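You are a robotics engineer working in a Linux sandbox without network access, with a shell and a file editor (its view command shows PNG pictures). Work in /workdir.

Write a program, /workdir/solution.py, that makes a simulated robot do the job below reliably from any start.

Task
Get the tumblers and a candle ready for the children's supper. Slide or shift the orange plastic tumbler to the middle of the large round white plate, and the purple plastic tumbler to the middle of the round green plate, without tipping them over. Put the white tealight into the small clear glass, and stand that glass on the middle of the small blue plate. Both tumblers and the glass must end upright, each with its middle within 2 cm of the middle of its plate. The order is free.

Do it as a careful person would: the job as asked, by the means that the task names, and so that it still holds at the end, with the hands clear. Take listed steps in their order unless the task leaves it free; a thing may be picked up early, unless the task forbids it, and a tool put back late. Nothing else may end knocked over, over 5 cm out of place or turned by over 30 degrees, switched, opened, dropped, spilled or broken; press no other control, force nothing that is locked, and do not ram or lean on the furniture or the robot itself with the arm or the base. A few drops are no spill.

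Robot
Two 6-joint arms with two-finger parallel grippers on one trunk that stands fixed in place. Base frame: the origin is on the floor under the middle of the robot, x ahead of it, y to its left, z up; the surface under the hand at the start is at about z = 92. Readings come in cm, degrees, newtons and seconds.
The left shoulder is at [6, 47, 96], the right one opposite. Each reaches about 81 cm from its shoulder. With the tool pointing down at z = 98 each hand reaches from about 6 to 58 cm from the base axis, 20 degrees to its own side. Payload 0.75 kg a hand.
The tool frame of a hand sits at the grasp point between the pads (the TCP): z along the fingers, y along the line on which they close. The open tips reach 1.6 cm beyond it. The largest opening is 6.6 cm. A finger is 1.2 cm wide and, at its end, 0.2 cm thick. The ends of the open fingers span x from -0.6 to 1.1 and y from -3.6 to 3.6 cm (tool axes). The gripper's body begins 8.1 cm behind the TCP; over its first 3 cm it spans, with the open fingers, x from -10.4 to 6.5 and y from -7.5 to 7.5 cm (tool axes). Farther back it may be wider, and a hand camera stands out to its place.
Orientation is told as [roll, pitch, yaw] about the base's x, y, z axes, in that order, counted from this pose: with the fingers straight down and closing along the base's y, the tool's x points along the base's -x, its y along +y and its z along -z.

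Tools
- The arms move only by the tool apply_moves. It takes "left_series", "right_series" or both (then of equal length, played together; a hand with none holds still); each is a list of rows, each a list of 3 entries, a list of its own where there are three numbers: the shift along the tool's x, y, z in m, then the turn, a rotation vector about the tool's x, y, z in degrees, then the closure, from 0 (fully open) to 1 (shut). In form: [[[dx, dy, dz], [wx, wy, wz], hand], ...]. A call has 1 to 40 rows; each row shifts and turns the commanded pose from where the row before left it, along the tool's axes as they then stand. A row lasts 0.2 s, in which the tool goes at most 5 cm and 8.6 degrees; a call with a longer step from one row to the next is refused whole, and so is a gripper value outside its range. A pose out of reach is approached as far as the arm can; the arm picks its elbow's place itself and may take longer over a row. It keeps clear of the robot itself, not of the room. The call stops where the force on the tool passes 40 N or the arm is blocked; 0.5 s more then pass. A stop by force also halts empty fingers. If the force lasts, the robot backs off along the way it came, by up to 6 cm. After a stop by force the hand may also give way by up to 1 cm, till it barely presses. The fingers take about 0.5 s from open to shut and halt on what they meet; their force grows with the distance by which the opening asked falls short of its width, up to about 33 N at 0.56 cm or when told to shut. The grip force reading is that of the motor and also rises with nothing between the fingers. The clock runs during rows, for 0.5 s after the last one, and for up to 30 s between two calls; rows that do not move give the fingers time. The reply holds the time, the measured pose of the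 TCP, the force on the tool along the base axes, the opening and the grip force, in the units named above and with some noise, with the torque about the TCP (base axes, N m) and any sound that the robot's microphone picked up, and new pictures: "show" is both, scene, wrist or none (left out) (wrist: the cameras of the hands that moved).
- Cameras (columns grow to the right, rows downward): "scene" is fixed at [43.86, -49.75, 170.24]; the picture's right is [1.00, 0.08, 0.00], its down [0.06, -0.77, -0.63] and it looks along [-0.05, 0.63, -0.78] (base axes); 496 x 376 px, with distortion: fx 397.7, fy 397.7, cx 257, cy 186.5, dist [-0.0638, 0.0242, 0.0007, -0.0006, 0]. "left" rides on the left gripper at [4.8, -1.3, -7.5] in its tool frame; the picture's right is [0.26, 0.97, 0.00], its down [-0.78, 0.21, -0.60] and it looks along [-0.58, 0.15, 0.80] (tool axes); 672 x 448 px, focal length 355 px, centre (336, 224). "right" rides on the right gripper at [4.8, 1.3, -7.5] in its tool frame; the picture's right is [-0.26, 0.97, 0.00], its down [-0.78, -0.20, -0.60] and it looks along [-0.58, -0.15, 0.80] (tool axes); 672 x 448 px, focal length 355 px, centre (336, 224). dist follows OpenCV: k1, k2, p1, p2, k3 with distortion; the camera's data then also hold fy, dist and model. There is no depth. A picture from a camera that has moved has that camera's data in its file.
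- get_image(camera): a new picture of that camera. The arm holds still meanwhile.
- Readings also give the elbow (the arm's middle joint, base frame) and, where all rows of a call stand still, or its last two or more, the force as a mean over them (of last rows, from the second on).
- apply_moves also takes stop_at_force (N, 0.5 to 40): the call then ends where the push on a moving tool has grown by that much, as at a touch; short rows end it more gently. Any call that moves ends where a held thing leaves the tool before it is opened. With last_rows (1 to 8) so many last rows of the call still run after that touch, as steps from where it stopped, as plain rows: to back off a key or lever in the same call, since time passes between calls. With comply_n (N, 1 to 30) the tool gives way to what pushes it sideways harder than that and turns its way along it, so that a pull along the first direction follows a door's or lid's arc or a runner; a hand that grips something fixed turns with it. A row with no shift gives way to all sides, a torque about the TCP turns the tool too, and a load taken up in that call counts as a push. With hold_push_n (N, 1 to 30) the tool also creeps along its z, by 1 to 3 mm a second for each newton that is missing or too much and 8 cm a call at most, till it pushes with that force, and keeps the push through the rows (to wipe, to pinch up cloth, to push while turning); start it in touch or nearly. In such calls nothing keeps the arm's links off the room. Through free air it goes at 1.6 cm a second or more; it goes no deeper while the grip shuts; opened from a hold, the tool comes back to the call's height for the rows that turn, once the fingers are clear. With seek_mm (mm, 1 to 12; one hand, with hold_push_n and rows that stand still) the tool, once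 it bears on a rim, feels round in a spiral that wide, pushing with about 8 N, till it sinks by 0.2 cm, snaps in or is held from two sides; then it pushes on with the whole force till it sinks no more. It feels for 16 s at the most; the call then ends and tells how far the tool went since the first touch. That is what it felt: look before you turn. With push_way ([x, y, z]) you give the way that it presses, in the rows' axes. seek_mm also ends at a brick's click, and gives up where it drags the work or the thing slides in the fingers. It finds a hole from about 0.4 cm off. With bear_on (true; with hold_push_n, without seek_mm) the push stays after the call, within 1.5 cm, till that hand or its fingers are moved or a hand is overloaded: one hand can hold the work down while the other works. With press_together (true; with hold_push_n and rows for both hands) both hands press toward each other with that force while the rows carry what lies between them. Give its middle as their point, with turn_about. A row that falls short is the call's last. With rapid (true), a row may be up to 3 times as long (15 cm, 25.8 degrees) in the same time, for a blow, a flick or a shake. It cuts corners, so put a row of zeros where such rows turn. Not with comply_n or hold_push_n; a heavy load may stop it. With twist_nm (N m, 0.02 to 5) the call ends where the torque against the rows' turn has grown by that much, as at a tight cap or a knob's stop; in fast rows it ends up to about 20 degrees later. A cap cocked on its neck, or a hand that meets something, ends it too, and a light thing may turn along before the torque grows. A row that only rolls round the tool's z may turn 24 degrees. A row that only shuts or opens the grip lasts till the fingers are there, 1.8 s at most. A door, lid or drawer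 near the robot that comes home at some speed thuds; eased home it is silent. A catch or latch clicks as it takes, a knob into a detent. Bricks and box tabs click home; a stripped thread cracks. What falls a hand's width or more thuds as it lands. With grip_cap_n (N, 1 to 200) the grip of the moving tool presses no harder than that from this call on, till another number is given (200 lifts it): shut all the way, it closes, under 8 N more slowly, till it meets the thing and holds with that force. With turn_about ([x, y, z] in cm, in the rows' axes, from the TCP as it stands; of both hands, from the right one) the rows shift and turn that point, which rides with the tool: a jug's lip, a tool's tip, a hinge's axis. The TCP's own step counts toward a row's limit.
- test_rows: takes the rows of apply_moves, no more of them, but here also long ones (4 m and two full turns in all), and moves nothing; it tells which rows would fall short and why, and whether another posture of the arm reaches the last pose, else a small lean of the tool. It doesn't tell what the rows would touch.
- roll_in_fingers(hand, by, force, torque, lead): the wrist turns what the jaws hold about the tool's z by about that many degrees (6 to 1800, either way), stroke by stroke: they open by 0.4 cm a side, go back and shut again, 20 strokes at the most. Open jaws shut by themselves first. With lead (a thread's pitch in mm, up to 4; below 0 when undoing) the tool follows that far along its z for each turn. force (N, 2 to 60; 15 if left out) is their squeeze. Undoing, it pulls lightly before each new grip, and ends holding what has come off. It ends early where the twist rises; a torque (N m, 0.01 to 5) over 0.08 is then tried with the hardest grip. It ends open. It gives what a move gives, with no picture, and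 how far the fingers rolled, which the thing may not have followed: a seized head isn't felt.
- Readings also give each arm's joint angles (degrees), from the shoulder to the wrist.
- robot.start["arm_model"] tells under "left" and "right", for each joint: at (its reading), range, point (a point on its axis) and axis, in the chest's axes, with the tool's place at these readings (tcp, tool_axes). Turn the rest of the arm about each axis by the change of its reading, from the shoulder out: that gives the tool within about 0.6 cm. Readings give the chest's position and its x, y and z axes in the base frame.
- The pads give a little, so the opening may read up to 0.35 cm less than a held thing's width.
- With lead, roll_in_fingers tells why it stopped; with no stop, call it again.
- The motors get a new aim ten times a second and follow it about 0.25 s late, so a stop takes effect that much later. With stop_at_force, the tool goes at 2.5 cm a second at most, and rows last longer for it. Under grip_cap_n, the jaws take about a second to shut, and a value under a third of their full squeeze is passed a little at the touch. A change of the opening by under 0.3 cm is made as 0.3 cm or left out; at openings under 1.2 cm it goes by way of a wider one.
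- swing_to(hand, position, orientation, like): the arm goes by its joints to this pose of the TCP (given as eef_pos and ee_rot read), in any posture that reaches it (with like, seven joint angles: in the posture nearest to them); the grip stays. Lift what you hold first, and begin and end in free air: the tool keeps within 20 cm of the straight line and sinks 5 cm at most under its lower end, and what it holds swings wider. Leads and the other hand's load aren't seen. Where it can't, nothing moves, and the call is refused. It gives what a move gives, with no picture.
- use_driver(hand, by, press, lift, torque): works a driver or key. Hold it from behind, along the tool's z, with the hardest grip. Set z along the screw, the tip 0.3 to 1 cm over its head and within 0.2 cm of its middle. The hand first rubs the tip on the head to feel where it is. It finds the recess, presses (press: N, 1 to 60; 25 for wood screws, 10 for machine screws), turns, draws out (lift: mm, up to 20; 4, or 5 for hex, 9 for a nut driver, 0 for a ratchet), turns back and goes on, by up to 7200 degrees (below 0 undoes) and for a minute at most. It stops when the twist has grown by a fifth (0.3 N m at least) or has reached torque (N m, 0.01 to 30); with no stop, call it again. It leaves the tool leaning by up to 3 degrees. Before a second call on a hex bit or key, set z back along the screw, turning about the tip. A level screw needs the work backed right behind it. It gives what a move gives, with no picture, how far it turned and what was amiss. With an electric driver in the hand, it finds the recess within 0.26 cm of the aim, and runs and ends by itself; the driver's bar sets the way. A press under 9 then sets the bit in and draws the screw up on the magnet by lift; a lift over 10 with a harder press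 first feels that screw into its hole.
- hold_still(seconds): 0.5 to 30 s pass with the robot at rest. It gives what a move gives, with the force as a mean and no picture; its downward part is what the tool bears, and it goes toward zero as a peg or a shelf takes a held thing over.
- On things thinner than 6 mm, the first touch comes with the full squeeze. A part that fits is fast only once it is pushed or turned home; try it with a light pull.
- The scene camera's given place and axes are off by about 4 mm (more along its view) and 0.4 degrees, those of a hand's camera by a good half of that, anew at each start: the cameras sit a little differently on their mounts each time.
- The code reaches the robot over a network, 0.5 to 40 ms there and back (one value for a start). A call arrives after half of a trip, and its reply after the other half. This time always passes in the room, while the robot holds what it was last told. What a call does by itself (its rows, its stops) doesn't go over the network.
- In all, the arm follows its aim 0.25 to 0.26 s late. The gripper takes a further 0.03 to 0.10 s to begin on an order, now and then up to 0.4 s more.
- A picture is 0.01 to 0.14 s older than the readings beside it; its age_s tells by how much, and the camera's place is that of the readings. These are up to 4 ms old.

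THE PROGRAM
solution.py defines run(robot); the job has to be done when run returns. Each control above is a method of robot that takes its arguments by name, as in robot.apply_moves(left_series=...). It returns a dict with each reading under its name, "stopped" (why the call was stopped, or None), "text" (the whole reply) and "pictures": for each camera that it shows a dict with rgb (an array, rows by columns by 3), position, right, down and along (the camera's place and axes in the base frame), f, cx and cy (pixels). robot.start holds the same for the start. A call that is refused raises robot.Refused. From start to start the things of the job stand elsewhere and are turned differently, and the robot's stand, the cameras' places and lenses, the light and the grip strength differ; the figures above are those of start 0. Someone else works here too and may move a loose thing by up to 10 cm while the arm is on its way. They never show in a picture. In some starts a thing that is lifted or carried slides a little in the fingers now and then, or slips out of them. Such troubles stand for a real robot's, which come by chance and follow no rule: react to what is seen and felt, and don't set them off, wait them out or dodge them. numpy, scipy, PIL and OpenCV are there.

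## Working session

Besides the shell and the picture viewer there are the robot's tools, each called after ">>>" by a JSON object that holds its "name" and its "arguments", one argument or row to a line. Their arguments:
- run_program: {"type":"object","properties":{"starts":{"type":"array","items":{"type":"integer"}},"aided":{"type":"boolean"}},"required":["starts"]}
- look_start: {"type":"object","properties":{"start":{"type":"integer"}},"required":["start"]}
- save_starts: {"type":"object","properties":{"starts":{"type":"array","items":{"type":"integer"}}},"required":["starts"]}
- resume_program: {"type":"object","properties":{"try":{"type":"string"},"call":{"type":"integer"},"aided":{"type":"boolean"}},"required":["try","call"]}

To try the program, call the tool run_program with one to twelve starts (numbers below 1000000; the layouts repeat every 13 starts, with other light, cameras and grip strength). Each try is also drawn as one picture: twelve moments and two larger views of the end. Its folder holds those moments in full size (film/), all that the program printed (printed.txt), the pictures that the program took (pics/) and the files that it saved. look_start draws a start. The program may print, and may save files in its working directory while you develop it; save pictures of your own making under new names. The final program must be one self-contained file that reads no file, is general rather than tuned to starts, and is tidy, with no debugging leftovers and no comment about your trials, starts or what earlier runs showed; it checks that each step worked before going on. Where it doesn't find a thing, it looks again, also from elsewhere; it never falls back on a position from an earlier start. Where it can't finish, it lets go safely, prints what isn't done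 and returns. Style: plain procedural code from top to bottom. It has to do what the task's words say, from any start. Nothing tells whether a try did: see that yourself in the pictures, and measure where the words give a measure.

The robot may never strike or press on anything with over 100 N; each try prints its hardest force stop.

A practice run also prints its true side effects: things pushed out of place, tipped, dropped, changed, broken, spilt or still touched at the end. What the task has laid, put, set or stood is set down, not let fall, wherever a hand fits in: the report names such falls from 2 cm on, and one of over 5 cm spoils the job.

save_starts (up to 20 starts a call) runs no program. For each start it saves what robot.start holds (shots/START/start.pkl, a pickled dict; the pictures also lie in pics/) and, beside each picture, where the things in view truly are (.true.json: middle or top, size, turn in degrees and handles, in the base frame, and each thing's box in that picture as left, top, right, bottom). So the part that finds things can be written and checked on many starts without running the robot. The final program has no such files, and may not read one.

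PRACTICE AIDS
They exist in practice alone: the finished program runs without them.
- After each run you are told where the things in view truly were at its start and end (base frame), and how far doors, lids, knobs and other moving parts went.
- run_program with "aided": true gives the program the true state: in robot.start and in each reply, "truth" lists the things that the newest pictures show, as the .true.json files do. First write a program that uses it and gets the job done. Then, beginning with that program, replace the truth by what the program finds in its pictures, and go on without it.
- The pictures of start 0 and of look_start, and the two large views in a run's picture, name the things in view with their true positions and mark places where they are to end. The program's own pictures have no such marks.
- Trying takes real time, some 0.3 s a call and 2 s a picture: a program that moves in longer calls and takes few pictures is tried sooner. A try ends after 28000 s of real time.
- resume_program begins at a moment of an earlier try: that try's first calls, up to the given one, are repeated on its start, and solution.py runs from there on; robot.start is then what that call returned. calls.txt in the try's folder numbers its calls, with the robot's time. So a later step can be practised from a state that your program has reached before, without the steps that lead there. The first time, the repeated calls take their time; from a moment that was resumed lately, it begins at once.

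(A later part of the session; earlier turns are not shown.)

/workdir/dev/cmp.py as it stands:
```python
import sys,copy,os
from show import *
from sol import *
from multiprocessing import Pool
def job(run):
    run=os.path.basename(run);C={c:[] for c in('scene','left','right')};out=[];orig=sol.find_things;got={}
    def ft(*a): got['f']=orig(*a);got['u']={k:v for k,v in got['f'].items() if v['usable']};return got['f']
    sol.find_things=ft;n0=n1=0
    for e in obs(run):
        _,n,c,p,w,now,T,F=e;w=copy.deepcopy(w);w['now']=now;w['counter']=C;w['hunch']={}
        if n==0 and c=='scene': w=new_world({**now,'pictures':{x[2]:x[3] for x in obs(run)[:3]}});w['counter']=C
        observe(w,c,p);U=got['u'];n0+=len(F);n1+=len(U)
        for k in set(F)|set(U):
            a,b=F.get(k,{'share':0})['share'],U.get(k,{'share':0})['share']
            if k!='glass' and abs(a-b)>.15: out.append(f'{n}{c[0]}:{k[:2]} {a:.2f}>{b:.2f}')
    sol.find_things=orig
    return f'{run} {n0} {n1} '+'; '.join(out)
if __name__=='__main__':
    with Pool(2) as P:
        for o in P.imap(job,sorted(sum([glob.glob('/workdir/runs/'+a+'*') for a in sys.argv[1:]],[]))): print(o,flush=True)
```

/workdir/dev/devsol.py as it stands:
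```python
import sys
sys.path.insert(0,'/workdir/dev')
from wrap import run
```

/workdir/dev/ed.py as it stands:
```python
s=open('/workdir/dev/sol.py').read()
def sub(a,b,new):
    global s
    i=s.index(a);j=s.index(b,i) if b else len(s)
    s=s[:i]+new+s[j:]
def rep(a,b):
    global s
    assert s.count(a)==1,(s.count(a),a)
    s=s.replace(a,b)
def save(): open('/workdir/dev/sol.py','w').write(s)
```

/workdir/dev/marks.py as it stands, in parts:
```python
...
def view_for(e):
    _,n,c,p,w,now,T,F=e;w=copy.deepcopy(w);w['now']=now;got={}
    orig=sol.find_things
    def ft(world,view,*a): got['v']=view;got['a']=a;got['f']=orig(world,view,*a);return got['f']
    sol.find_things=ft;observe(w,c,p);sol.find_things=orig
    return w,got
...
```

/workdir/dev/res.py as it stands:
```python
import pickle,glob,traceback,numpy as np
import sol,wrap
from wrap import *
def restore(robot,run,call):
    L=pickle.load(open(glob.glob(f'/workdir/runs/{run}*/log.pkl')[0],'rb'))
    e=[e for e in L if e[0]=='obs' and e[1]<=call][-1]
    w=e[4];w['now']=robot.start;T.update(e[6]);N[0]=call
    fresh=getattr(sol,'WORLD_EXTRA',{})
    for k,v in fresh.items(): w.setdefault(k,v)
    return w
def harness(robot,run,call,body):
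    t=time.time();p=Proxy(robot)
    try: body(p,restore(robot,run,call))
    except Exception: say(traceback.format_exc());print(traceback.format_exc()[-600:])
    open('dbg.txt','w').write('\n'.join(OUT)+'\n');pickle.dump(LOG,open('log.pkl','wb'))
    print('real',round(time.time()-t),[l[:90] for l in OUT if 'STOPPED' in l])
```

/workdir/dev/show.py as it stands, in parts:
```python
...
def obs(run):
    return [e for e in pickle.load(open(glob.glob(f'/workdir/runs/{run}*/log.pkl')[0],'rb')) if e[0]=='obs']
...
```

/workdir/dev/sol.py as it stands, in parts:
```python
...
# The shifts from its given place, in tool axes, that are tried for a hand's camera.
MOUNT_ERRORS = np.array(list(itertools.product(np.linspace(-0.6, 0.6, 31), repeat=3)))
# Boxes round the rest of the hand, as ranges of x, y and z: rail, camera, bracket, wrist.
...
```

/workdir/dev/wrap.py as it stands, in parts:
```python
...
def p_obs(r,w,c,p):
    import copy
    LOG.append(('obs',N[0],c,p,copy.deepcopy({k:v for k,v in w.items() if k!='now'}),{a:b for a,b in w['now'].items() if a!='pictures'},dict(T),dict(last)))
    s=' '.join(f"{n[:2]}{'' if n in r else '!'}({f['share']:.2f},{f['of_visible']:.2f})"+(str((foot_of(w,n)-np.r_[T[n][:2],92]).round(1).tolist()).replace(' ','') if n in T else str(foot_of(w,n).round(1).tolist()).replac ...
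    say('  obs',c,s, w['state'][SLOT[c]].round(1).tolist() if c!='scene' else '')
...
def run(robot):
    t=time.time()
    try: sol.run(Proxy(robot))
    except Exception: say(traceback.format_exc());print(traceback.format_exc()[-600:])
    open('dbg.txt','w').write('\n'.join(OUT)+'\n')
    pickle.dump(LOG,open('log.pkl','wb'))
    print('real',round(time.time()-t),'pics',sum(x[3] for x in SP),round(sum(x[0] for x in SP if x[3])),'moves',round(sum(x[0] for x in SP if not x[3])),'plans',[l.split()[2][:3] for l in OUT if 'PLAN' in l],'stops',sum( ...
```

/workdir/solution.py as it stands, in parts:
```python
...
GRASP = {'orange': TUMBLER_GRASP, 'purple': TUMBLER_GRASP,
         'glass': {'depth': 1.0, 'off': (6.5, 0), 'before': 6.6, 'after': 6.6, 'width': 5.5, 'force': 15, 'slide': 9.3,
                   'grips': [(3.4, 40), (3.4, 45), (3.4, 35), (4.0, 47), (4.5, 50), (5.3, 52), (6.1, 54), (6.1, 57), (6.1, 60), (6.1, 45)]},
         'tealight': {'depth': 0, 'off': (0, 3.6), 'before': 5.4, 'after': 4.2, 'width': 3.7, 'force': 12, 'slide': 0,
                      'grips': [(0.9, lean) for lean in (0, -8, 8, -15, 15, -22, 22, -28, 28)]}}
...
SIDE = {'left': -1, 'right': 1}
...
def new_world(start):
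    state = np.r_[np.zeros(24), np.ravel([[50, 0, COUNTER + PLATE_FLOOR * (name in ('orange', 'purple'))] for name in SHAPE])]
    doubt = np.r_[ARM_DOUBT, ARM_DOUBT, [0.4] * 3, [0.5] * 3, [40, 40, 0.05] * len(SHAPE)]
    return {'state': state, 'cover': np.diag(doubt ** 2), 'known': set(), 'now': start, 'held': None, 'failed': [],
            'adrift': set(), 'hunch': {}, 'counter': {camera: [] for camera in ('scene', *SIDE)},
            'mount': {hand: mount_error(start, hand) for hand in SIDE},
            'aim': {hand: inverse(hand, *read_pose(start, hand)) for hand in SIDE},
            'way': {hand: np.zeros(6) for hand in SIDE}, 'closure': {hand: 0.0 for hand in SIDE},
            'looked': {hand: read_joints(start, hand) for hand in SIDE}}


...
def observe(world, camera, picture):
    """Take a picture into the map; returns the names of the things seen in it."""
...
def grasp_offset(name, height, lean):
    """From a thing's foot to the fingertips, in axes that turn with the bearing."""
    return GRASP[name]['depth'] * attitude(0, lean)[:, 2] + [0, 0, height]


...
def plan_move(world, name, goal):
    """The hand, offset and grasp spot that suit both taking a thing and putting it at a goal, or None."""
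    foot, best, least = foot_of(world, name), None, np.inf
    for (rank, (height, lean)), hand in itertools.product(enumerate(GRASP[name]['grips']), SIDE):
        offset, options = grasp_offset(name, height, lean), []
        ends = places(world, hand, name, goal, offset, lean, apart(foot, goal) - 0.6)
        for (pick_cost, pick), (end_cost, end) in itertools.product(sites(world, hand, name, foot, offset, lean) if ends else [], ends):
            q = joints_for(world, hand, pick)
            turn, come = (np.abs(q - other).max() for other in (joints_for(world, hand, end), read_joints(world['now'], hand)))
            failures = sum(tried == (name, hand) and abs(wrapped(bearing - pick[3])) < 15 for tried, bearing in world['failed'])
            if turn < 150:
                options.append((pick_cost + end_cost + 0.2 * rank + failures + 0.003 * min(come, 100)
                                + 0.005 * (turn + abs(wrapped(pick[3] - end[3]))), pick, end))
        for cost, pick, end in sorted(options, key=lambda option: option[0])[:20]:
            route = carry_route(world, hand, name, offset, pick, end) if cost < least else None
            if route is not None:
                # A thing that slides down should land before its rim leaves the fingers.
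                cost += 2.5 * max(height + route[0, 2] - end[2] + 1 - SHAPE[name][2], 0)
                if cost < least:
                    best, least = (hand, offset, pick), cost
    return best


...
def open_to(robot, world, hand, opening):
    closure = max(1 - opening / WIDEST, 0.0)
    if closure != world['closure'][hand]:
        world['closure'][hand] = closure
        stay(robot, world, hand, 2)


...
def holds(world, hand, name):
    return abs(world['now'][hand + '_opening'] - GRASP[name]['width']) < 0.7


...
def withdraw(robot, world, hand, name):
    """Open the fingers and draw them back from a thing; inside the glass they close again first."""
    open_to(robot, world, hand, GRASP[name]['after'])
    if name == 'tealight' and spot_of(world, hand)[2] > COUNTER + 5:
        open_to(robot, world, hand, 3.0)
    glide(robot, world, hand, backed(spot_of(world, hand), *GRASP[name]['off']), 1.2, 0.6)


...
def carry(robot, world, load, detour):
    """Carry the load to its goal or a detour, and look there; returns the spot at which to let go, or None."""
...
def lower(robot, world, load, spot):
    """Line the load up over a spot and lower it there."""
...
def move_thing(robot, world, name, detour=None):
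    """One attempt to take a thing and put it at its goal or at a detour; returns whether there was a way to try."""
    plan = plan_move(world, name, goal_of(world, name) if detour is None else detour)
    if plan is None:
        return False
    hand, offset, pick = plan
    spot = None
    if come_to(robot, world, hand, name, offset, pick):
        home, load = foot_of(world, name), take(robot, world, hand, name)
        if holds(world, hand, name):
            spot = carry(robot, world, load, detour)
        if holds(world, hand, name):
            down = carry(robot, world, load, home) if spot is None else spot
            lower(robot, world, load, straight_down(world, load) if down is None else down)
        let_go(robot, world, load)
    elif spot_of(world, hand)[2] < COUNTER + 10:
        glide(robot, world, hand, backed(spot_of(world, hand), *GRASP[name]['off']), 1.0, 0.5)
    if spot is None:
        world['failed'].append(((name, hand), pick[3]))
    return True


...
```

```bash
cd /workdir/dev; python - <<'E'
from ed import *
rep("np.linspace(-0.6, 0.6, 31)","np.linspace(-0.75, 0.75, 31)")
rep("""        offset, options = grasp_offset(name, height, lean), []
""","""        # Fingers that have shut on nothing may have passed over the flat tealight, so they go lower.
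        height -= 0.3 * min(world['missed'].count((name, hand)), 2)
        offset, options = grasp_offset(name, height, lean), []
""")
rep("""'held': None, 'failed': [],
            'adrift': set(), 'hunch': {},""","""'held': None, 'failed': [], 'missed': [],
            'adrift': set(), 'hunch': {},""")
rep("""        if holds(world, hand, name):
            spot = carry(robot, world, load, detour)
""","""        if holds(world, hand, name):
            spot = carry(robot, world, load, detour)
        else:
            world['missed'].append((name, hand))
""")
rep("""    open_to(robot, world, hand, GRASP[name]['after'])
""","""    open_to(robot, world, hand, min(GRASP[name]['after'], world['now'][hand + '_opening'] + 1.5))
""")
save()
s=open('wrap.py').read()
s=s.replace("{k:v for k,v in w.items() if k!='now'}","{k:v for k,v in w.items() if k not in('now','matches')}")
s=s.replace("'look_at',sum('] look_at' in l for l in OUT))","'look_at',sum('] look_at' in l for l in OUT),'grips',[l.split(\"'opening': \")[1].split(',')[0] for l in OUT if ' take ' in l])")
s=s.replace("print(traceback.format_exc()[-600:])","print(traceback.format_exc()[-150:])")
open('wrap.py','w').write(s)
s=open('res.py').read()
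s=s.replace("    fresh=getattr","    w['matches']={h:[0]*12 for h in SIDE};w.setdefault('missed',[])\n    fresh=getattr")
open('res.py','w').write(s)
s=open('marks.py').read()
s=s.replace("w['now']=now;got={}","w['now']=now;w['matches']={h:[0]*12 for h in SIDE};got={}")
open('marks.py','w').write(s)
s=open('cmp.py').read()
s=s.replace("        observe(w,c,p);U","        w['matches']={h:[0]*12 for h in SIDE};observe(w,c,p);U").replace("if n==0 and c=='scene': w=new_world({**now,'pictures':{x[2]:x[3] for x in obs(run)[:3]}})","if n==0 and c=='scene': w=new_world(now)")
open('cmp.py','w').write(s)
E
cd ..; cp dev/devsol.py solution.py
```

```text
(no output)
```

>>> {"name": "run_program", "arguments": {
  "starts": [21,26,27,28,29,30]
}}

```text
start 21: the program ran to its end; ended at 167 s after 98 calls; force stops 0; side effects: none; picture: runs/019_start21/film.png
truly, at the start (base frame, cm): orange beaker middle [38.7, -2.5, 96.8], turned -90.0 degrees; purple beaker middle [38.7, -38.7, 96.8], turned -90.0 degrees; dirty plate top [38.7, -42.0, 92.5], turned -90.0 degrees; tealight middle [27.3, -22.4, 92.7], turned -137.0 degrees; juice glass middle [39.4, -24.9, 96.0], turned -71.0 degrees; side plate4 top [55.6, -21.7, 92.5], turned -92.0 degrees; green plate middle [38.7, -42.0, 93.1], turned -90.0 degrees; gas hob front left knob middle [35.5, 26.5, 94.0], turned to 0.0 degrees (shut 0.0, open 160.0); gas hob back left knob middle [47.2, 26.5, 94.0], turned to 0.0 degrees (shut 0.0, open 160.0); side plate middle [55.6, -21.7, 93.1], turned -92.0 degrees
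truly, at the end (base frame, cm): orange beaker middle [38.6, 2.2, 96.8], turned -90.0 degrees; plate5 top [38.7, 2.0, 92.5], turned -90.0 degrees; purple beaker middle [39.0, -42.1, 96.8], turned -89.0 degrees; dirty plate top [38.7, -42.0, 92.5], turned -90.0 degrees; juice glass middle [55.8, -21.9, 96.5], turned -68.0 degrees; side plate4 top [55.6, -21.7, 92.5], turned -92.0 degrees; green plate middle [38.7, -42.0, 93.1], turned -90.0 degrees; gas hob front left knob middle [35.5, 26.5, 94.0], turned to 0.0 degrees (shut 0.0, open 160.0); gas hob back left knob middle [47.2, 26.5, 94.0], turned to 0.0 degrees (shut 0.0, open 160.0); oven temperature dial middle [21.8, 34.0, 81.2], turned to 0.0 degrees (shut 0.0, open 250.0); gas hob back right knob middle [58.8, 26.5, 94.0], turned to 0.0 degrees (shut 0.0, open 160.0)
truly, parts that move: gas hob front left knob turns from 0 (shut) to 160 (open) degrees: 0 at the start, 0 to 0 on the way, 0 at the end; gas hob back left knob turns from 0 (shut) to 160 (open) degrees: 0 at the start, 0 to 0 on the way, 0 at the end; left middle socket switch turns from -7 (shut) to 7 (open) degrees: -7 at the start, -7 to -7 on the way, -7 at the end; right middle socket switch turns from -7 (shut) to 7 (open) degrees: -7 at the start, -7 to -7 on the way, -7 at the end; gas hob back right knob turns from 0 (shut) to 160 (open) degrees: 0 at the start, 0 to 0 on the way, 0 at the end; washer dryer wall switch turns from -7 (shut) to 7 (open) degrees: 7 at the start, 7 to 7 on the way, 7 at the end; left boiler end socket switch turns from -7 (shut) to 7 (open) degrees: -7 at the start, -7 to -7 on the way, -7 at the end; oven temperature dial turns from 0 (shut) to 250 (open) degrees: 0 at the start, 0 to 0 on the way, 0 at the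 end
real 480 pics 30 65 moves 383 plans ['ora', 'pur', 'tea', 'gla'] stops 0 slid 1 lose 0 reach 0 look_at 1 grips ['5.81', '5.79', '3.67', '5.37']

start 26: the program ran to its end; ended at 199 s after 112 calls; force stops 0; side effects: none; picture: runs/019_start26/film.png
truly, at the start (base frame, cm): orange beaker middle [43.9, 22.5, 96.8], turned -90.0 degrees; plate5 top [43.9, 27.0, 92.5], turned -90.0 degrees; purple beaker middle [43.9, -13.7, 96.8], turned -90.0 degrees; dirty plate top [43.9, -17.0, 92.5], turned -90.0 degrees; tealight middle [41.4, 9.6, 92.7], turned 168.0 degrees; juice glass middle [42.0, -2.2, 96.0], turned -76.0 degrees; side plate4 top [65.2, 3.1, 92.5], turned -86.0 degrees; green plate middle [43.9, -17.0, 93.1], turned -90.0 degrees; dinner plate middle [43.9, 27.0, 93.1], turned -90.0 degrees
truly, at the end (base frame, cm): orange beaker middle [44.0, 26.8, 96.8], turned -91.0 degrees; plate5 top [43.9, 27.0, 92.5], turned -90.0 degrees; purple beaker middle [44.3, -17.0, 96.8], turned -91.0 degrees; dirty plate top [43.9, -17.0, 92.5], turned -90.0 degrees; juice glass middle [65.2, 2.9, 96.5], turned -65.0 degrees; side plate4 top [65.2, 3.1, 92.5], turned -86.0 degrees; thermostat minus button middle [34.5, -65.7, 95.2], slid to -0.0 (shut 0.0, open 0.2); room thermostat middle [33.6, -68.2, 96.8], turned -152.0 degrees; gas hob back left knob middle [52.2, 51.5, 94.0], turned to 0.0 degrees (shut 0.0, open 160.0); dinner plate middle [43.9, 27.0, 93.1], turned -90.0 degrees; black filling valve middle [49.0, -68.4, 97.0], turned to 0.0 degrees (shut 0.0, open 90.0); blue filling valve middle [60.0, -70.4, 113.0], turned to 0.0 degrees (shut 0.0, open 90.0); gas hob back right knob middle [63.8, 51.5, 94.0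], turned to 0.0 degrees (shut 0.0, open 160.0); green plate middle [43.9, -17.0, 93.1], turned -90.0 degrees
truly, parts that move: washing machine soap drawer slides from 0 (shut) to 180 (open) mm: 0 at the start, 0 to 0 on the way, 0 at the end; gas hob back left knob turns from 0 (shut) to 160 (open) degrees: 0 at the start, 0 to 0 on the way, 0 at the end; gas hob back right knob turns from 0 (shut) to 160 (open) degrees: 0 at the start, 0 to 0 on the way, 0 at the end; oven temperature dial turns from 0 (shut) to 250 (open) degrees: 0 at the start, 0 to 0 on the way, 0 at the end; black filling valve turns from 0 (shut) to 90 (open) degrees: 0 at the start, 0 to 0 on the way, 0 at the end; blue filling valve turns from 0 (shut) to 90 (open) degrees: 0 at the start, 0 to 0 on the way, 0 at the end; right middle socket switch turns from -7 (shut) to 7 (open) degrees: -7 at the start, -7 to -7 on the way, -7 at the end; left middle socket switch turns from -7 (shut) to 7 (open) degrees: -7 at the start, -7 to -7 on the way, -7 at the end
real 554 pics 32 73 moves 449 plans ['ora', 'pur', 'tea', 'gla'] stops 0 slid 0 lose 0 reach 0 look_at 2 grips ['5.6', '5.63', '3.6', '5.46']

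start 27: the program ran to its end; ended at 145 s after 82 calls; force stops 0; side effects: none; picture: runs/019_start27/film.png
truly, at the start (base frame, cm): orange beaker middle [42.0, -0.3, 96.8], turned -90.0 degrees; purple beaker middle [42.0, -36.5, 96.8], turned -90.0 degrees; dirty plate top [42.0, -39.8, 92.5], turned -90.0 degrees; tealight middle [39.6, -11.9, 92.7], turned -14.0 degrees; juice glass middle [30.2, -22.1, 96.0], turned 80.0 degrees; side plate4 top [66.6, -24.1, 92.5], turned -148.0 degrees; gas hob front left knob middle [35.5, 41.5, 94.0], turned to 0.0 degrees (shut 0.0, open 160.0); gas hob back left knob middle [47.2, 41.5, 94.0], turned to 0.0 degrees (shut 0.0, open 160.0); green plate middle [42.0, -39.8, 93.1], turned -90.0 degrees; gas hob back right knob middle [58.8, 41.5, 94.0], turned to 0.0 degrees (shut 0.0, open 160.0); oven temperature dial middle [21.8, 49.0, 81.2], turned to 0.0 degrees (shut 0.0, open 250.0)
truly, at the end (base frame, cm): orange beaker middle [42.2, 4.6, 96.8], turned -89.0 degrees; plate5 top [42.0, 4.2, 92.5], turned -90.0 degrees; purple beaker middle [42.3, -40.0, 96.8], turned -89.0 degrees; juice glass middle [67.1, -24.0, 96.5], turned 61.0 degrees; side plate4 top [66.6, -24.1, 92.5], turned -148.0 degrees; gas hob front left knob middle [35.5, 41.5, 94.0], turned to 0.0 degrees (shut 0.0, open 160.0); green plate middle [42.0, -39.8, 93.1], turned -90.0 degrees; gas hob back left knob middle [47.2, 41.5, 94.0], turned to 0.0 degrees (shut 0.0, open 160.0); gas hob back right knob middle [58.8, 41.5, 94.0], turned to 0.0 degrees (shut 0.0, open 160.0); oven temperature dial middle [21.8, 49.0, 81.2], turned to 0.0 degrees (shut 0.0, open 250.0)
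truly, parts that move: gas hob front left knob turns from 0 (shut) to 160 (open) degrees: 0 at the start, 0 to 0 on the way, 0 at the end; gas hob back left knob turns from 0 (shut) to 160 (open) degrees: 0 at the start, 0 to 0 on the way, 0 at the end; gas hob back right knob turns from 0 (shut) to 160 (open) degrees: 0 at the start, 0 to 0 on the way, 0 at the end; oven temperature dial turns from 0 (shut) to 250 (open) degrees: 0 at the start, 0 to 0 on the way, 0 at the end; washing machine soap drawer slides from 0 (shut) to 180 (open) mm: 0 at the start, 0 to 0 on the way, 0 at the end; washer dryer wall switch turns from -7 (shut) to 7 (open) degrees: 7 at the start, 7 to 7 on the way, 7 at the end; left boiler end socket switch turns from -7 (shut) to 7 (open) degrees: -7 at the start, -7 to -7 on the way, -7 at the end; right boiler end socket switch turns from -7 (shut) to 7 (open) degrees: -7 at the start, -7 to -7 on the way, -7 at the end
real 423 pics 22 47 moves 352 plans ['ora', 'pur', 'tea', 'gla'] stops 0 slid 0 lose 0 reach 0 look_at 1 grips ['5.85', '3.69', '5.3']

start 28: the program ran to its end; ended at 264 s after 140 calls; force stops 0; side effects: none; picture: runs/019_start28/film.png
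truly, at the start (base frame, cm): orange beaker middle [42.0, 17.3, 96.8], turned -90.0 degrees; plate5 top [42.0, 21.8, 92.5], turned -90.0 degrees; purple beaker middle [42.0, -18.9, 96.8], turned -90.0 degrees; dirty plate top [42.0, -22.2, 92.5], turned -90.0 degrees; tealight middle [27.9, -5.0, 92.7], turned -108.0 degrees; juice glass middle [45.7, 4.4, 96.0], turned 108.0 degrees; side plate4 top [68.9, -5.3, 92.5], turned -80.0 degrees; gas hob front left knob middle [35.5, 51.5, 94.0], turned to 0.0 degrees (shut 0.0, open 160.0); gas hob back left knob middle [47.2, 51.5, 94.0], turned to 0.0 degrees (shut 0.0, open 160.0); green plate middle [42.0, -22.2, 93.1], turned -90.0 degrees; dinner plate middle [42.0, 21.8, 93.1], turned -90.0 degrees; gas hob back right knob middle [58.8, 51.5, 94.0], turned to 0.0 degrees (shut 0.0, open 160.0); washing machine soap drawer middle [33.5, 31.6, 77.1], slid to 0.0 (shut 0.0, open 18.0)
truly, at the end (base frame, cm): orange beaker middle [42.4, 21.8, 96.8], turned -89.0 degrees; plate5 top [42.0, 21.8, 92.5], turned -90.0 degrees; purple beaker middle [42.3, -22.3, 96.8], turned -90.0 degrees; dirty plate top [42.0, -22.2, 92.5], turned -90.0 degrees; tealight middle [68.8, -5.3, 94.1], turned -128.0 degrees; juice glass middle [69.0, -5.2, 96.5], turned 88.0 degrees; side plate4 top [68.9, -5.3, 92.5], turned -80.0 degrees; gas hob front left knob middle [35.5, 51.5, 94.0], turned to 0.0 degrees (shut 0.0, open 160.0); room thermostat middle [28.6, -68.2, 96.8], turned -152.0 degrees; gas hob back left knob middle [47.2, 51.5, 94.0], turned to 0.0 degrees (shut 0.0, open 160.0); black filling valve middle [44.0, -68.4, 97.0], turned to 0.0 degrees (shut 0.0, open 90.0); blue filling valve middle [55.0, -70.4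, 113.0], turned to 0.0 degrees (shut 0.0, open 90.0); dinner plate middle [42.0, 21.8, 93.1], turned -90.0 degrees; gas hob back right knob middle [58.8, 51.5, 94.0], turned to 0.0 degrees (shut 0.0, open 160.0); green plate middle [42.0, -22.2, 93.1], turned -90.0 degrees; washing machine soap drawer middle [33.5, 31.6, 77.1], slid to 0.0 (shut 0.0, open 18.0)
truly, parts that move: gas hob front left knob turns from 0 (shut) to 160 (open) degrees: 0 at the start, 0 to 0 on the way, 0 at the end; gas hob back left knob turns from 0 (shut) to 160 (open) degrees: 0 at the start, 0 to 0 on the way, 0 at the end; gas hob back right knob turns from 0 (shut) to 160 (open) degrees: 0 at the start, 0 to 0 on the way, 0 at the end; washing machine soap drawer slides from 0 (shut) to 180 (open) mm: 0 at the start, 0 to 0 on the way, 0 at the end; blue filling valve turns from 0 (shut) to 90 (open) degrees: 0 at the start, 0 to 0 on the way, 0 at the end; black filling valve turns from 0 (shut) to 90 (open) degrees: 0 at the start, 0 to 0 on the way, 0 at the end; washing machine program dial turns from 0 (shut) to 315 (open) degrees: 0 at the start, 0 to 0 on the way, 0 at the end; washer dryer wall switch turns from -7 (shut) to 7 (open) degrees: 7 at the start, 7 to 7 on the way, 7 at the end
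real 794 pics 44 101 moves 650 plans ['ora', 'ora', 'pur', 'tea', 'gla', 'gla'] stops 0 slid 0 lose 0 reach 0 look_at 7 grips ['5.64', '5.67', '3.67', '5.27', '5.54']

start 29: the program ran to its end; ended at 180 s after 106 calls; force stops 2, the hardest at 40 N; side effects: none; picture: runs/019_start29/film.png
truly, at the start (base frame, cm): orange beaker middle [42.0, 10.2, 96.8], turned -90.0 degrees; plate5 top [42.0, 14.7, 92.5], turned -90.0 degrees; purple beaker middle [42.0, -26.0, 96.8], turned -90.0 degrees; dirty plate top [42.0, -29.3, 92.5], turned -90.0 degrees; tealight middle [29.9, -12.9, 92.7], turned 6.0 degrees; juice glass middle [45.5, -12.4, 96.0], turned -38.0 degrees; side plate4 top [65.9, -6.9, 92.5], turned -14.0 degrees; gas hob front left knob middle [35.5, 46.5, 94.0], turned to 0.0 degrees (shut 0.0, open 160.0); gas hob back left knob middle [47.2, 46.5, 94.0], turned to 0.0 degrees (shut 0.0, open 160.0); green plate middle [42.0, -29.3, 93.1], turned -90.0 degrees; gas hob back right knob middle [58.8, 46.5, 94.0], turned to 0.0 degrees (shut 0.0, open 160.0); oven temperature dial middle [21.8, 54.0, 81.2], turned to 0.0 degrees (shut 0.0, open 250.0); washing machine start button middle [27.1, -17.1, 76.7], slid to -0.0 (shut 0.0, open 0.2); dinner plate middle [42.0, 14.7, 93.1], turned -90.0 degrees; washing machine power button middle [27.1, -12.1, 76.7], slid to -0.0 (shut 0.0, open 0.2)
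truly, at the end (base frame, cm): orange beaker middle [42.2, 14.9, 96.8], turned -91.0 degrees; plate5 top [42.0, 14.7, 92.5], turned -90.0 degrees; purple beaker middle [42.3, -29.3, 96.8], turned -91.0 degrees; dirty plate top [42.0, -29.3, 92.5], turned -90.0 degrees; juice glass middle [66.2, -7.0, 96.5], turned -37.0 degrees; side plate4 top [65.9, -6.9, 92.5], turned -14.0 degrees; gas hob front left knob middle [35.5, 46.5, 94.0], turned to 0.0 degrees (shut 0.0, open 160.0); gas hob back left knob middle [47.2, 46.5, 94.0], turned to 0.0 degrees (shut 0.0, open 160.0); green plate middle [42.0, -29.3, 93.1], turned -90.0 degrees; gas hob back right knob middle [58.8, 46.5, 94.0], turned to 0.0 degrees (shut 0.0, open 160.0); oven temperature dial middle [21.8, 54.0, 81.2], turned to 0.0 degrees (shut 0.0, open 250.0); dinner plate middle [42.0, 14.7, 93.1], turned -90.0 degrees
truly, parts that move: gas hob front left knob turns from 0 (shut) to 160 (open) degrees: 0 at the start, 0 to 0 on the way, 0 at the end; gas hob back left knob turns from 0 (shut) to 160 (open) degrees: 0 at the start, 0 to 0 on the way, 0 at the end; gas hob back right knob turns from 0 (shut) to 160 (open) degrees: 0 at the start, 0 to 0 on the way, 0 at the end; oven temperature dial turns from 0 (shut) to 250 (open) degrees: 0 at the start, 0 to 0 on the way, 0 at the end; washing machine start button slides from 0 (shut) to 2 (open) mm: -0 at the start, -0 to -0 on the way, -0 at the end; washing machine power button slides from 0 (shut) to 2 (open) mm: -0 at the start, -0 to -0 on the way, -0 at the end; washing machine program dial turns from 0 (shut) to 315 (open) degrees: 0 at the start, 0 to 0 on the way, 0 at the end; washing machine soap drawer slides from 0 (shut) to 180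 (open) mm: 0 at the start, 0 to 0 on the way, 0 at the end
real 531 pics 33 71 moves 429 plans ['ora', 'pur', 'tea', 'gla'] stops 2 slid 0 lose 0 reach 0 look_at 4 grips ['6.17', '5.65', '3.67', '5.35']

start 30: the program ran to its end; ended at 181 s after 107 calls; force stops 0; side effects: none; picture: runs/019_start30/film.png
truly, at the start (base frame, cm): orange beaker middle [42.0, 25.8, 96.8], turned -90.0 degrees; plate5 top [42.0, 30.3, 92.5], turned -90.0 degrees; purple beaker middle [42.0, -10.4, 96.8], turned -90.0 degrees; dirty plate top [42.0, -13.7, 92.5], turned -90.0 degrees; tealight middle [38.1, 15.4, 92.7], turned 5.0 degrees; juice glass middle [29.9, 8.3, 96.0], turned 168.0 degrees; side plate4 top [65.0, 10.2, 92.5], turned 6.0 degrees; dinner plate middle [42.0, 30.3, 93.1], turned -90.0 degrees; thermostat minus button middle [29.5, -70.7, 95.2], slid to -0.0 (shut 0.0, open 0.2); room thermostat middle [28.6, -73.2, 96.8], turned -152.0 degrees; gas hob front left knob middle [35.5, 46.5, 94.0], turned to 0.0 degrees (shut 0.0, open 160.0); gas hob back left knob middle [47.2, 46.5, 94.0], turned to 0.0 degrees (shut 0.0, open 160.0); green plate middle [42.0, -13.7, 93.1], turned -90.0 degrees; blue beaker middle [64.0, 28.3, 96.3], turned -90.0 degrees; side plate middle [65.0, 10.2, 93.1], turned 6.0 degrees
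truly, at the end (base frame, cm): orange beaker middle [42.2, 30.2, 96.8], turned -80.0 degrees; plate5 top [42.0, 30.3, 92.5], turned -90.0 degrees; purple beaker middle [42.3, -13.5, 96.8], turned -91.0 degrees; tealight middle [65.5, 10.1, 94.1], turned 36.0 degrees; juice glass middle [65.6, 10.1, 96.5], turned -161.0 degrees; side plate4 top [65.0, 10.2, 92.5], turned 6.0 degrees; gas hob front left knob middle [35.5, 46.5, 94.0], turned to 0.0 degrees (shut 0.0, open 160.0); gas hob back left knob middle [47.2, 46.5, 94.0], turned to 0.0 degrees (shut 0.0, open 160.0); thermostat minus button middle [29.5, -70.7, 95.2], slid to -0.0 (shut 0.0, open 0.2); room thermostat middle [28.6, -73.2, 96.8], turned -152.0 degrees; thermostat plus button middle [26.0, -72.6, 95.2], slid to -0.0 (shut 0.0, open 0.2); dinner plate middle [42.0, 30.3, 93.1], turned -90.0 degrees; black filling valve middle [44.0, -73.4, 97.0], turned to 0.0 degrees (shut 0.0, open 90.0); oven temperature dial middle [21.8, 54.0, 81.2], turned to 0.0 degrees (shut 0.0, open 250.0); gas hob back right knob middle [58.8, 46.5, 94.0], turned to 0.0 degrees (shut 0.0, open 160.0)
truly, parts that move: thermostat minus button slides from 0 (shut) to 2 (open) mm: -0 at the start, -0 to -0 on the way, -0 at the end; gas hob front left knob turns from 0 (shut) to 160 (open) degrees: 0 at the start, 0 to 0 on the way, 0 at the end; gas hob back left knob turns from 0 (shut) to 160 (open) degrees: 0 at the start, 0 to 0 on the way, 0 at the end; gas hob back right knob turns from 0 (shut) to 160 (open) degrees: 0 at the start, 0 to 0 on the way, 0 at the end; oven temperature dial turns from 0 (shut) to 250 (open) degrees: 0 at the start, 0 to 0 on the way, 0 at the end; gas hob front right knob turns from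 0 (shut) to 160 (open) degrees: 0 at the start, 0 to 0 on the way, 0 at the end; thermostat plus button slides from 0 (shut) to 2 (open) mm: -0 at the start, -0 to -0 on the way, -0 at the end; black filling valve turns from 0 (shut) to 90 (open) degrees: 0 at the start, 0 to 0 on the way, 0 at the end
real 535 pics 31 71 moves 436 plans ['ora', 'pur', 'tea', 'gla'] stops 0 slid 0 lose 0 reach 0 look_at 0 grips ['5.62', '5.76', '3.67', '5.33']
```

```bash
cd /workdir/runs; echo 27; sed -n '/PLAN purple/,/PLAN tealight/p' 019_start27/dbg.txt | cut -c1-240; echo 29; grep -B3 -A3 STOPPED 019_start29/dbg.txt | cut -c1-260; sed -n '/PLAN orange/,/PLAN purple/p' 019_start29/dbg.txt | grep -v glide | cut -c1-240; echo 21; grep -B2 -A6 SLID 019_start21/dbg.txt | cut -c1-240
```

```text
27
[4] PLAN purple [ 42.24 -39.62  92.47] ('right', array([0.77, 0.  , 2.28]), array([ 43.1 , -36.33,  94.79,   0.  ,  40.  ]), array([  25.,   -2.,  123.,  -37.,   26., -128.]))
[5] travel ['right'] True t 17.2
[6]   obs right gr(0.58,0.95)[42.3,-39.7,91.9] pu(0.97,0.97)[42.3,-36.3,92.5] [-0.6, 0.0, -0.3, 0.6, 0.7, 1.0, 0.3, 0.3, -0.0]
[8]   obs right gr(0.42,1.00)[42.3,-39.7,91.9] pu(0.69,0.96)[42.3,-36.4,92.6] [-0.5, -0.1, -0.2, 0.5, 0.7, 1.1, 0.3, 0.3, 0.0]
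[9]   glide True [ 38.9 -36.4  99.8   0.   40. ] off [-0.04 -0.13 -0.11 -0.26 -0.38] lead [ 0.2  0.1 -0.8 -0.2  0.2  0.1] op 6.6 0.1
[10]   obs right gr(0.33,1.00)[42.3,-39.7,91.9] pu(0.53,1.00)[42.3,-36.4,92.6] [-0.6, -0.0, -0.1, 0.6, 0.8, 1.1, 0.3, 0.3, 0.1]
[11]   glide True [ 41.1 -36.4  97.1   0.   40. ] off [-0.06  0.15  0.02  0.36  0.1 ] lead [-0.4  0.2  0.   0.1 -0.4 -0.2] op 6.6 0.0
[12]   obs right pu(0.47,1.00)[42.3,-36.3,92.6] [-0.6, 0.0, -0.5, 0.8, 1.2, 0.9, 0.3, 0.3, -0.0]
[13]   glide True [ 43.  -36.3  94.9   0.   40. ] off [ 0.01 -0.02  0.05 -0.02 -0.06] lead [-0.2  0.1 -0.8  0.  -0.5  0.1] op 6.6 0.1
[13] come_to ['right', 'purple'] True t 28.1
[14]   take {'hand': 'right', 'name': 'purple', 'lean': np.float64(40.51076509673423), 'offset': array([ 1.05, -0.06,  2.47]), 'opening': 5.85, 'filled': False, 'slid': False}
[17]   glide True [ 43.3 -36.4  95.9  -0.3  40.5] off [ 0.05 -0.14  0.12 -0.01  0.18] lead [-0.2 -1.6 -0.6  0.2  0.2  0. ] op 5.85 9.2
[18]   go_along True [ 43.3  -36.4   95.88  -0.31  40.51] [ 43.34 -39.74  95.88   0.    40.51] 3
[19]   obs right  [-0.6, 0.0, -0.5, 0.8, 1.2, 0.9, 0.3, 0.3, -0.0]
[20]   obs scene wh(0.92,0.92)[42.4,4.6,92.0] gr(0.75,0.75)[42.2,-39.6,91.9] bl(1.00,1.00)[67.0,-23.9,92.0] or(1.00,1.00)[42.6,5.1,92.5] pu(0.67,0.67)[42.5,-39.7,93.1] sp(0.94,0.94)[64.6,2.7,92.0] gl(1.00,1.00)[30.4,-21.8,92.0] te(1.00,1.00
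[20]   load {'hand': 'right', 'name': 'purple', 'lean': np.float64(40.51076509673423), 'offset': array([ 1.05, -0.06,  2.47]), 'opening': 5.85, 'filled': False, 'slid': False}
[20] carry [] [ 43.23 -39.71  94.87   0.    40.51] t 35.0
[20]   glide True [ 43.2 -39.7  95.9   0.   40.5] off [-0.09  0.   -0.13 -0.5  -0.19] lead [-0.3 -1.6  0.1  0.5 -0.3 -0.9] op 5.85 9.4
[21]   glide True [ 43.2 -39.7  94.6   0.   40.5] off [ 0.08 -0.12  0.35  0.14  0.35] lead [ 0.2  0.2  0.2 -0.9 -0.3  0.9] op 5.85 8.9
[21] lower [] None t 37.5
[23]   glide True [ 39.1 -39.8  99.9  -0.   41.2] off [-0.23  0.08 -0.34  0.4  -0.75] lead [ 0.1 -1.4  0.  -0.1  0.2  0.2] op 6.55 0.1
[24]   obs right gr(0.47,0.94)[42.2,-39.6,91.9] pu(0.50,1.00)[42.4,-39.8,92.5] [-0.6, 0.0, -0.5, 0.8, 1.1, 0.8, 0.2, 0.4, -0.0]
[24] let_go [] None t 42.1
[24] finish ['purple'] None t 42.1
[24] PLAN tealight [ 30.4  -21.76  98.9 ] ('right', array([0. , 0. , 0.9]), array([  39.94,  -11.51,   92.93, -130.  ,    0.  ]), array([47., 40., 60., -1., 80., -5.]))
29
[96]   obs right bl(0.61,1.00)[66.2,-6.7,91.9] sp(0.39,0.93)[64.1,13.0,92.1] te(0.67,0.67)[65.9,-6.5,96.1] [0.4, -0.2, -0.0, 0.2, 2.2, -1.2, 1.2, -0.2, 0.1]
[96]   load {'hand': 'right', 'name': 'glass', 'lean': np.float64(45.07402913450608), 'offset': array([ 0.8 , -0.1 ,  2.78]), 'opening': 5.35, 'filled': np.True_, 'slid': False}
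[96] carry [] [67.01 -6.56 95.19 20.   45.07] t 162.2
[97] STOPPED apply_moves stopped in row 4 (right hand): the force on the tool passed its limit at 40 N (the readings are from after the stop); the commanded pose is now the measured one
[97] text ['stopped in row 4 (right hand): the force on the tool passed its limit at 40 N (the readings are from after the stop); the commanded pose is now the measured one']
[98] STOPPED apply_moves stopped in row 6 (right hand): the force on the tool passed its limit at 40 N (the readings are from after the stop); the commanded pose is now the measured one
[98] text ['stopped in row 6 (right hand): the force on the tool passed its limit at 40 N (the readings are from after the stop); the commanded pose is now the measured one']
[98]   glide False [67.  -6.6 96.2 20.  45.1] off [ 0.12  0.13 -0.57  0.43  0.04] lead [0. 0. 0. 0. 0. 0.] op 5.33 12.6
[99]   glide True [67.  -6.6 96.2 20.  45.1] off [-0.11  0.06  0.15 -0.03 -0.53] lead [-0.  -1.   0.6 -0.5 -0.9  0.5] op 5.33 12.9
[12] PLAN orange [42.18 14.98 92.5 ] ('right', array([0.92, 0.  , 4.23]), array([42.74, 11.46, 96.73, 70.  , 50.  ]), array([ 55.,  48.,  54.,  23.,  29., 151.]))
[13] travel ['right'] True t 25.3
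[14]   obs right wh(0.83,1.00)[42.2,14.9,92.0] or(0.92,0.92)[42.3,10.5,92.5] sp(0.47,1.00)[64.4,13.1,92.0] [0.2, 0.4, -0.4, 0.5, 2.1, -1.1, 1.1, -0.3, 0.3]
[16]   obs right wh(0.61,1.00)[42.2,14.9,91.9] or(0.81,0.91)[42.2,10.5,92.6] [0.2, 0.4, -0.5, 0.6, 2.1, -1.1, 1.1, -0.3, 0.3]
[18]   obs right wh(0.56,1.00)[42.2,14.9,91.9] or(0.61,0.92)[42.2,10.4,92.6] [0.2, 0.4, -0.5, 0.6, 2.1, -1.1, 1.1, -0.3, 0.3]
[20]   obs right wh(0.50,1.00)[42.2,14.9,91.9] or(0.67,1.00)[42.2,10.4,92.6] [0.2, 0.3, -0.5, 0.6, 2.1, -1.0, 1.1, -0.2, 0.3]
[21] come_to ['right', 'orange'] True t 36.0
[22]   take {'hand': 'right', 'name': 'orange', 'lean': np.float64(49.649444616201954), 'offset': array([ 0.89, -0.  ,  4.08]), 'opening': 6.17, 'filled': False, 'slid': False}
[24]   go_along True [42.52 11.27 97.49 69.88 49.65] [42.51 15.74 97.49 70.   49.65] 4
[25]   obs right or(0.56,1.00)[42.2,14.9,93.6] [0.2, 0.3, -0.5, 0.6, 2.1, -1.1, 1.1, -0.3, 0.3]
[26]   obs scene wh(0.53,0.59)[42.2,14.9,91.9] bl(1.00,1.00)[66.3,-6.7,92.0] or(0.86,0.86)[42.2,14.9,93.6] pu(0.58,0.58)[42.4,-26.0,92.6] te(1.00,1.00)[30.2,-12.8,92.0] 
[26]   load {'hand': 'right', 'name': 'orange', 'lean': np.float64(49.649444616201954), 'offset': array([0.87, 0.06, 3.88]), 'opening': 6.17, 'filled': False, 'slid': False}
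[26] carry [] [42.4  15.76 96.3  70.   49.65] t 40.9
[27] lower [] None t 43.6
[31]   obs right wh(0.53,1.00)[42.2,14.9,91.9] or(0.61,1.00)[42.3,15.2,92.6] [0.2, 0.4, -0.5, 0.6, 2.0, -1.1, 1.1, -0.3, 0.3]
[31] let_go [] None t 49.0
[31] finish ['orange'] None t 49.0
[31] PLAN purple [ 42.41 -29.28  92.39] ('right', array([0.77, 0.  , 2.28]), array([ 42.88, -25.43,  94.85,  50.  ,  40.  ]), array([ 22.,   6., 116.,  39.,  26., 123.]))
21
[83]   take {'hand': 'right', 'name': 'glass', 'lean': np.float64(40.07173240800536), 'offset': array([0.67, 0.07, 2.68]), 'opening': 5.37, 'filled': np.True_, 'slid': False}
[85]   glide True [ 40.1 -26.5  98.1 -30.3  40.1] off [-0.01 -0.02  0.07 -0.14 -0.31] lead [ 0.  -2.1 -0.9 -0.3  0.2  0.1] op 5.37 15.9
[86] SLID {'hand': 'right', 'name': 'glass', 'lean': np.float64(40.07173240800536), 'offset': array([0.67, 0.07, 5.57]), 'opening': 5.68, 'filled': np.True_, 'slid': True}
[86]   go_along False [ 40.08 -26.53  98.07 -30.31  40.07] [ 56.32 -23.36  98.07 -30.    40.07] 10
[88]   glide True [ 45.4 -25.4 101.  -29.9  40.1] off [ 0.02 -0.   -0.03  0.01 -0.17] lead [-0.  -2.4 -1.2 -0.2  0.2  0.1] op 5.68 16.7
[90]   go_along True [ 45.35 -25.38 100.95 -29.87  40.07] [ 56.32 -23.36 100.95 -30.    40.07] 7
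[91]   obs right bl(0.67,0.92)[55.7,-23.2,91.9] gl(0.78,1.00)[55.4,-22.7,95.8] te(0.97,0.97)[55.5,-22.7,96.5] [0.2, -0.1, 0.3, -0.8, 0.1, -1.9, 0.2, -1.5, 0.2]
[91]   load {'hand': 'right', 'name': 'glass', 'lean': np.float64(40.07173240800536), 'offset': array([ 1.03, -0.07,  5.11]), 'opening': 5.65, 'filled': np.True_, 'slid': True}
[91] carry [] [ 56.6  -23.74  97.48 -30.    40.07] t 155.7
```

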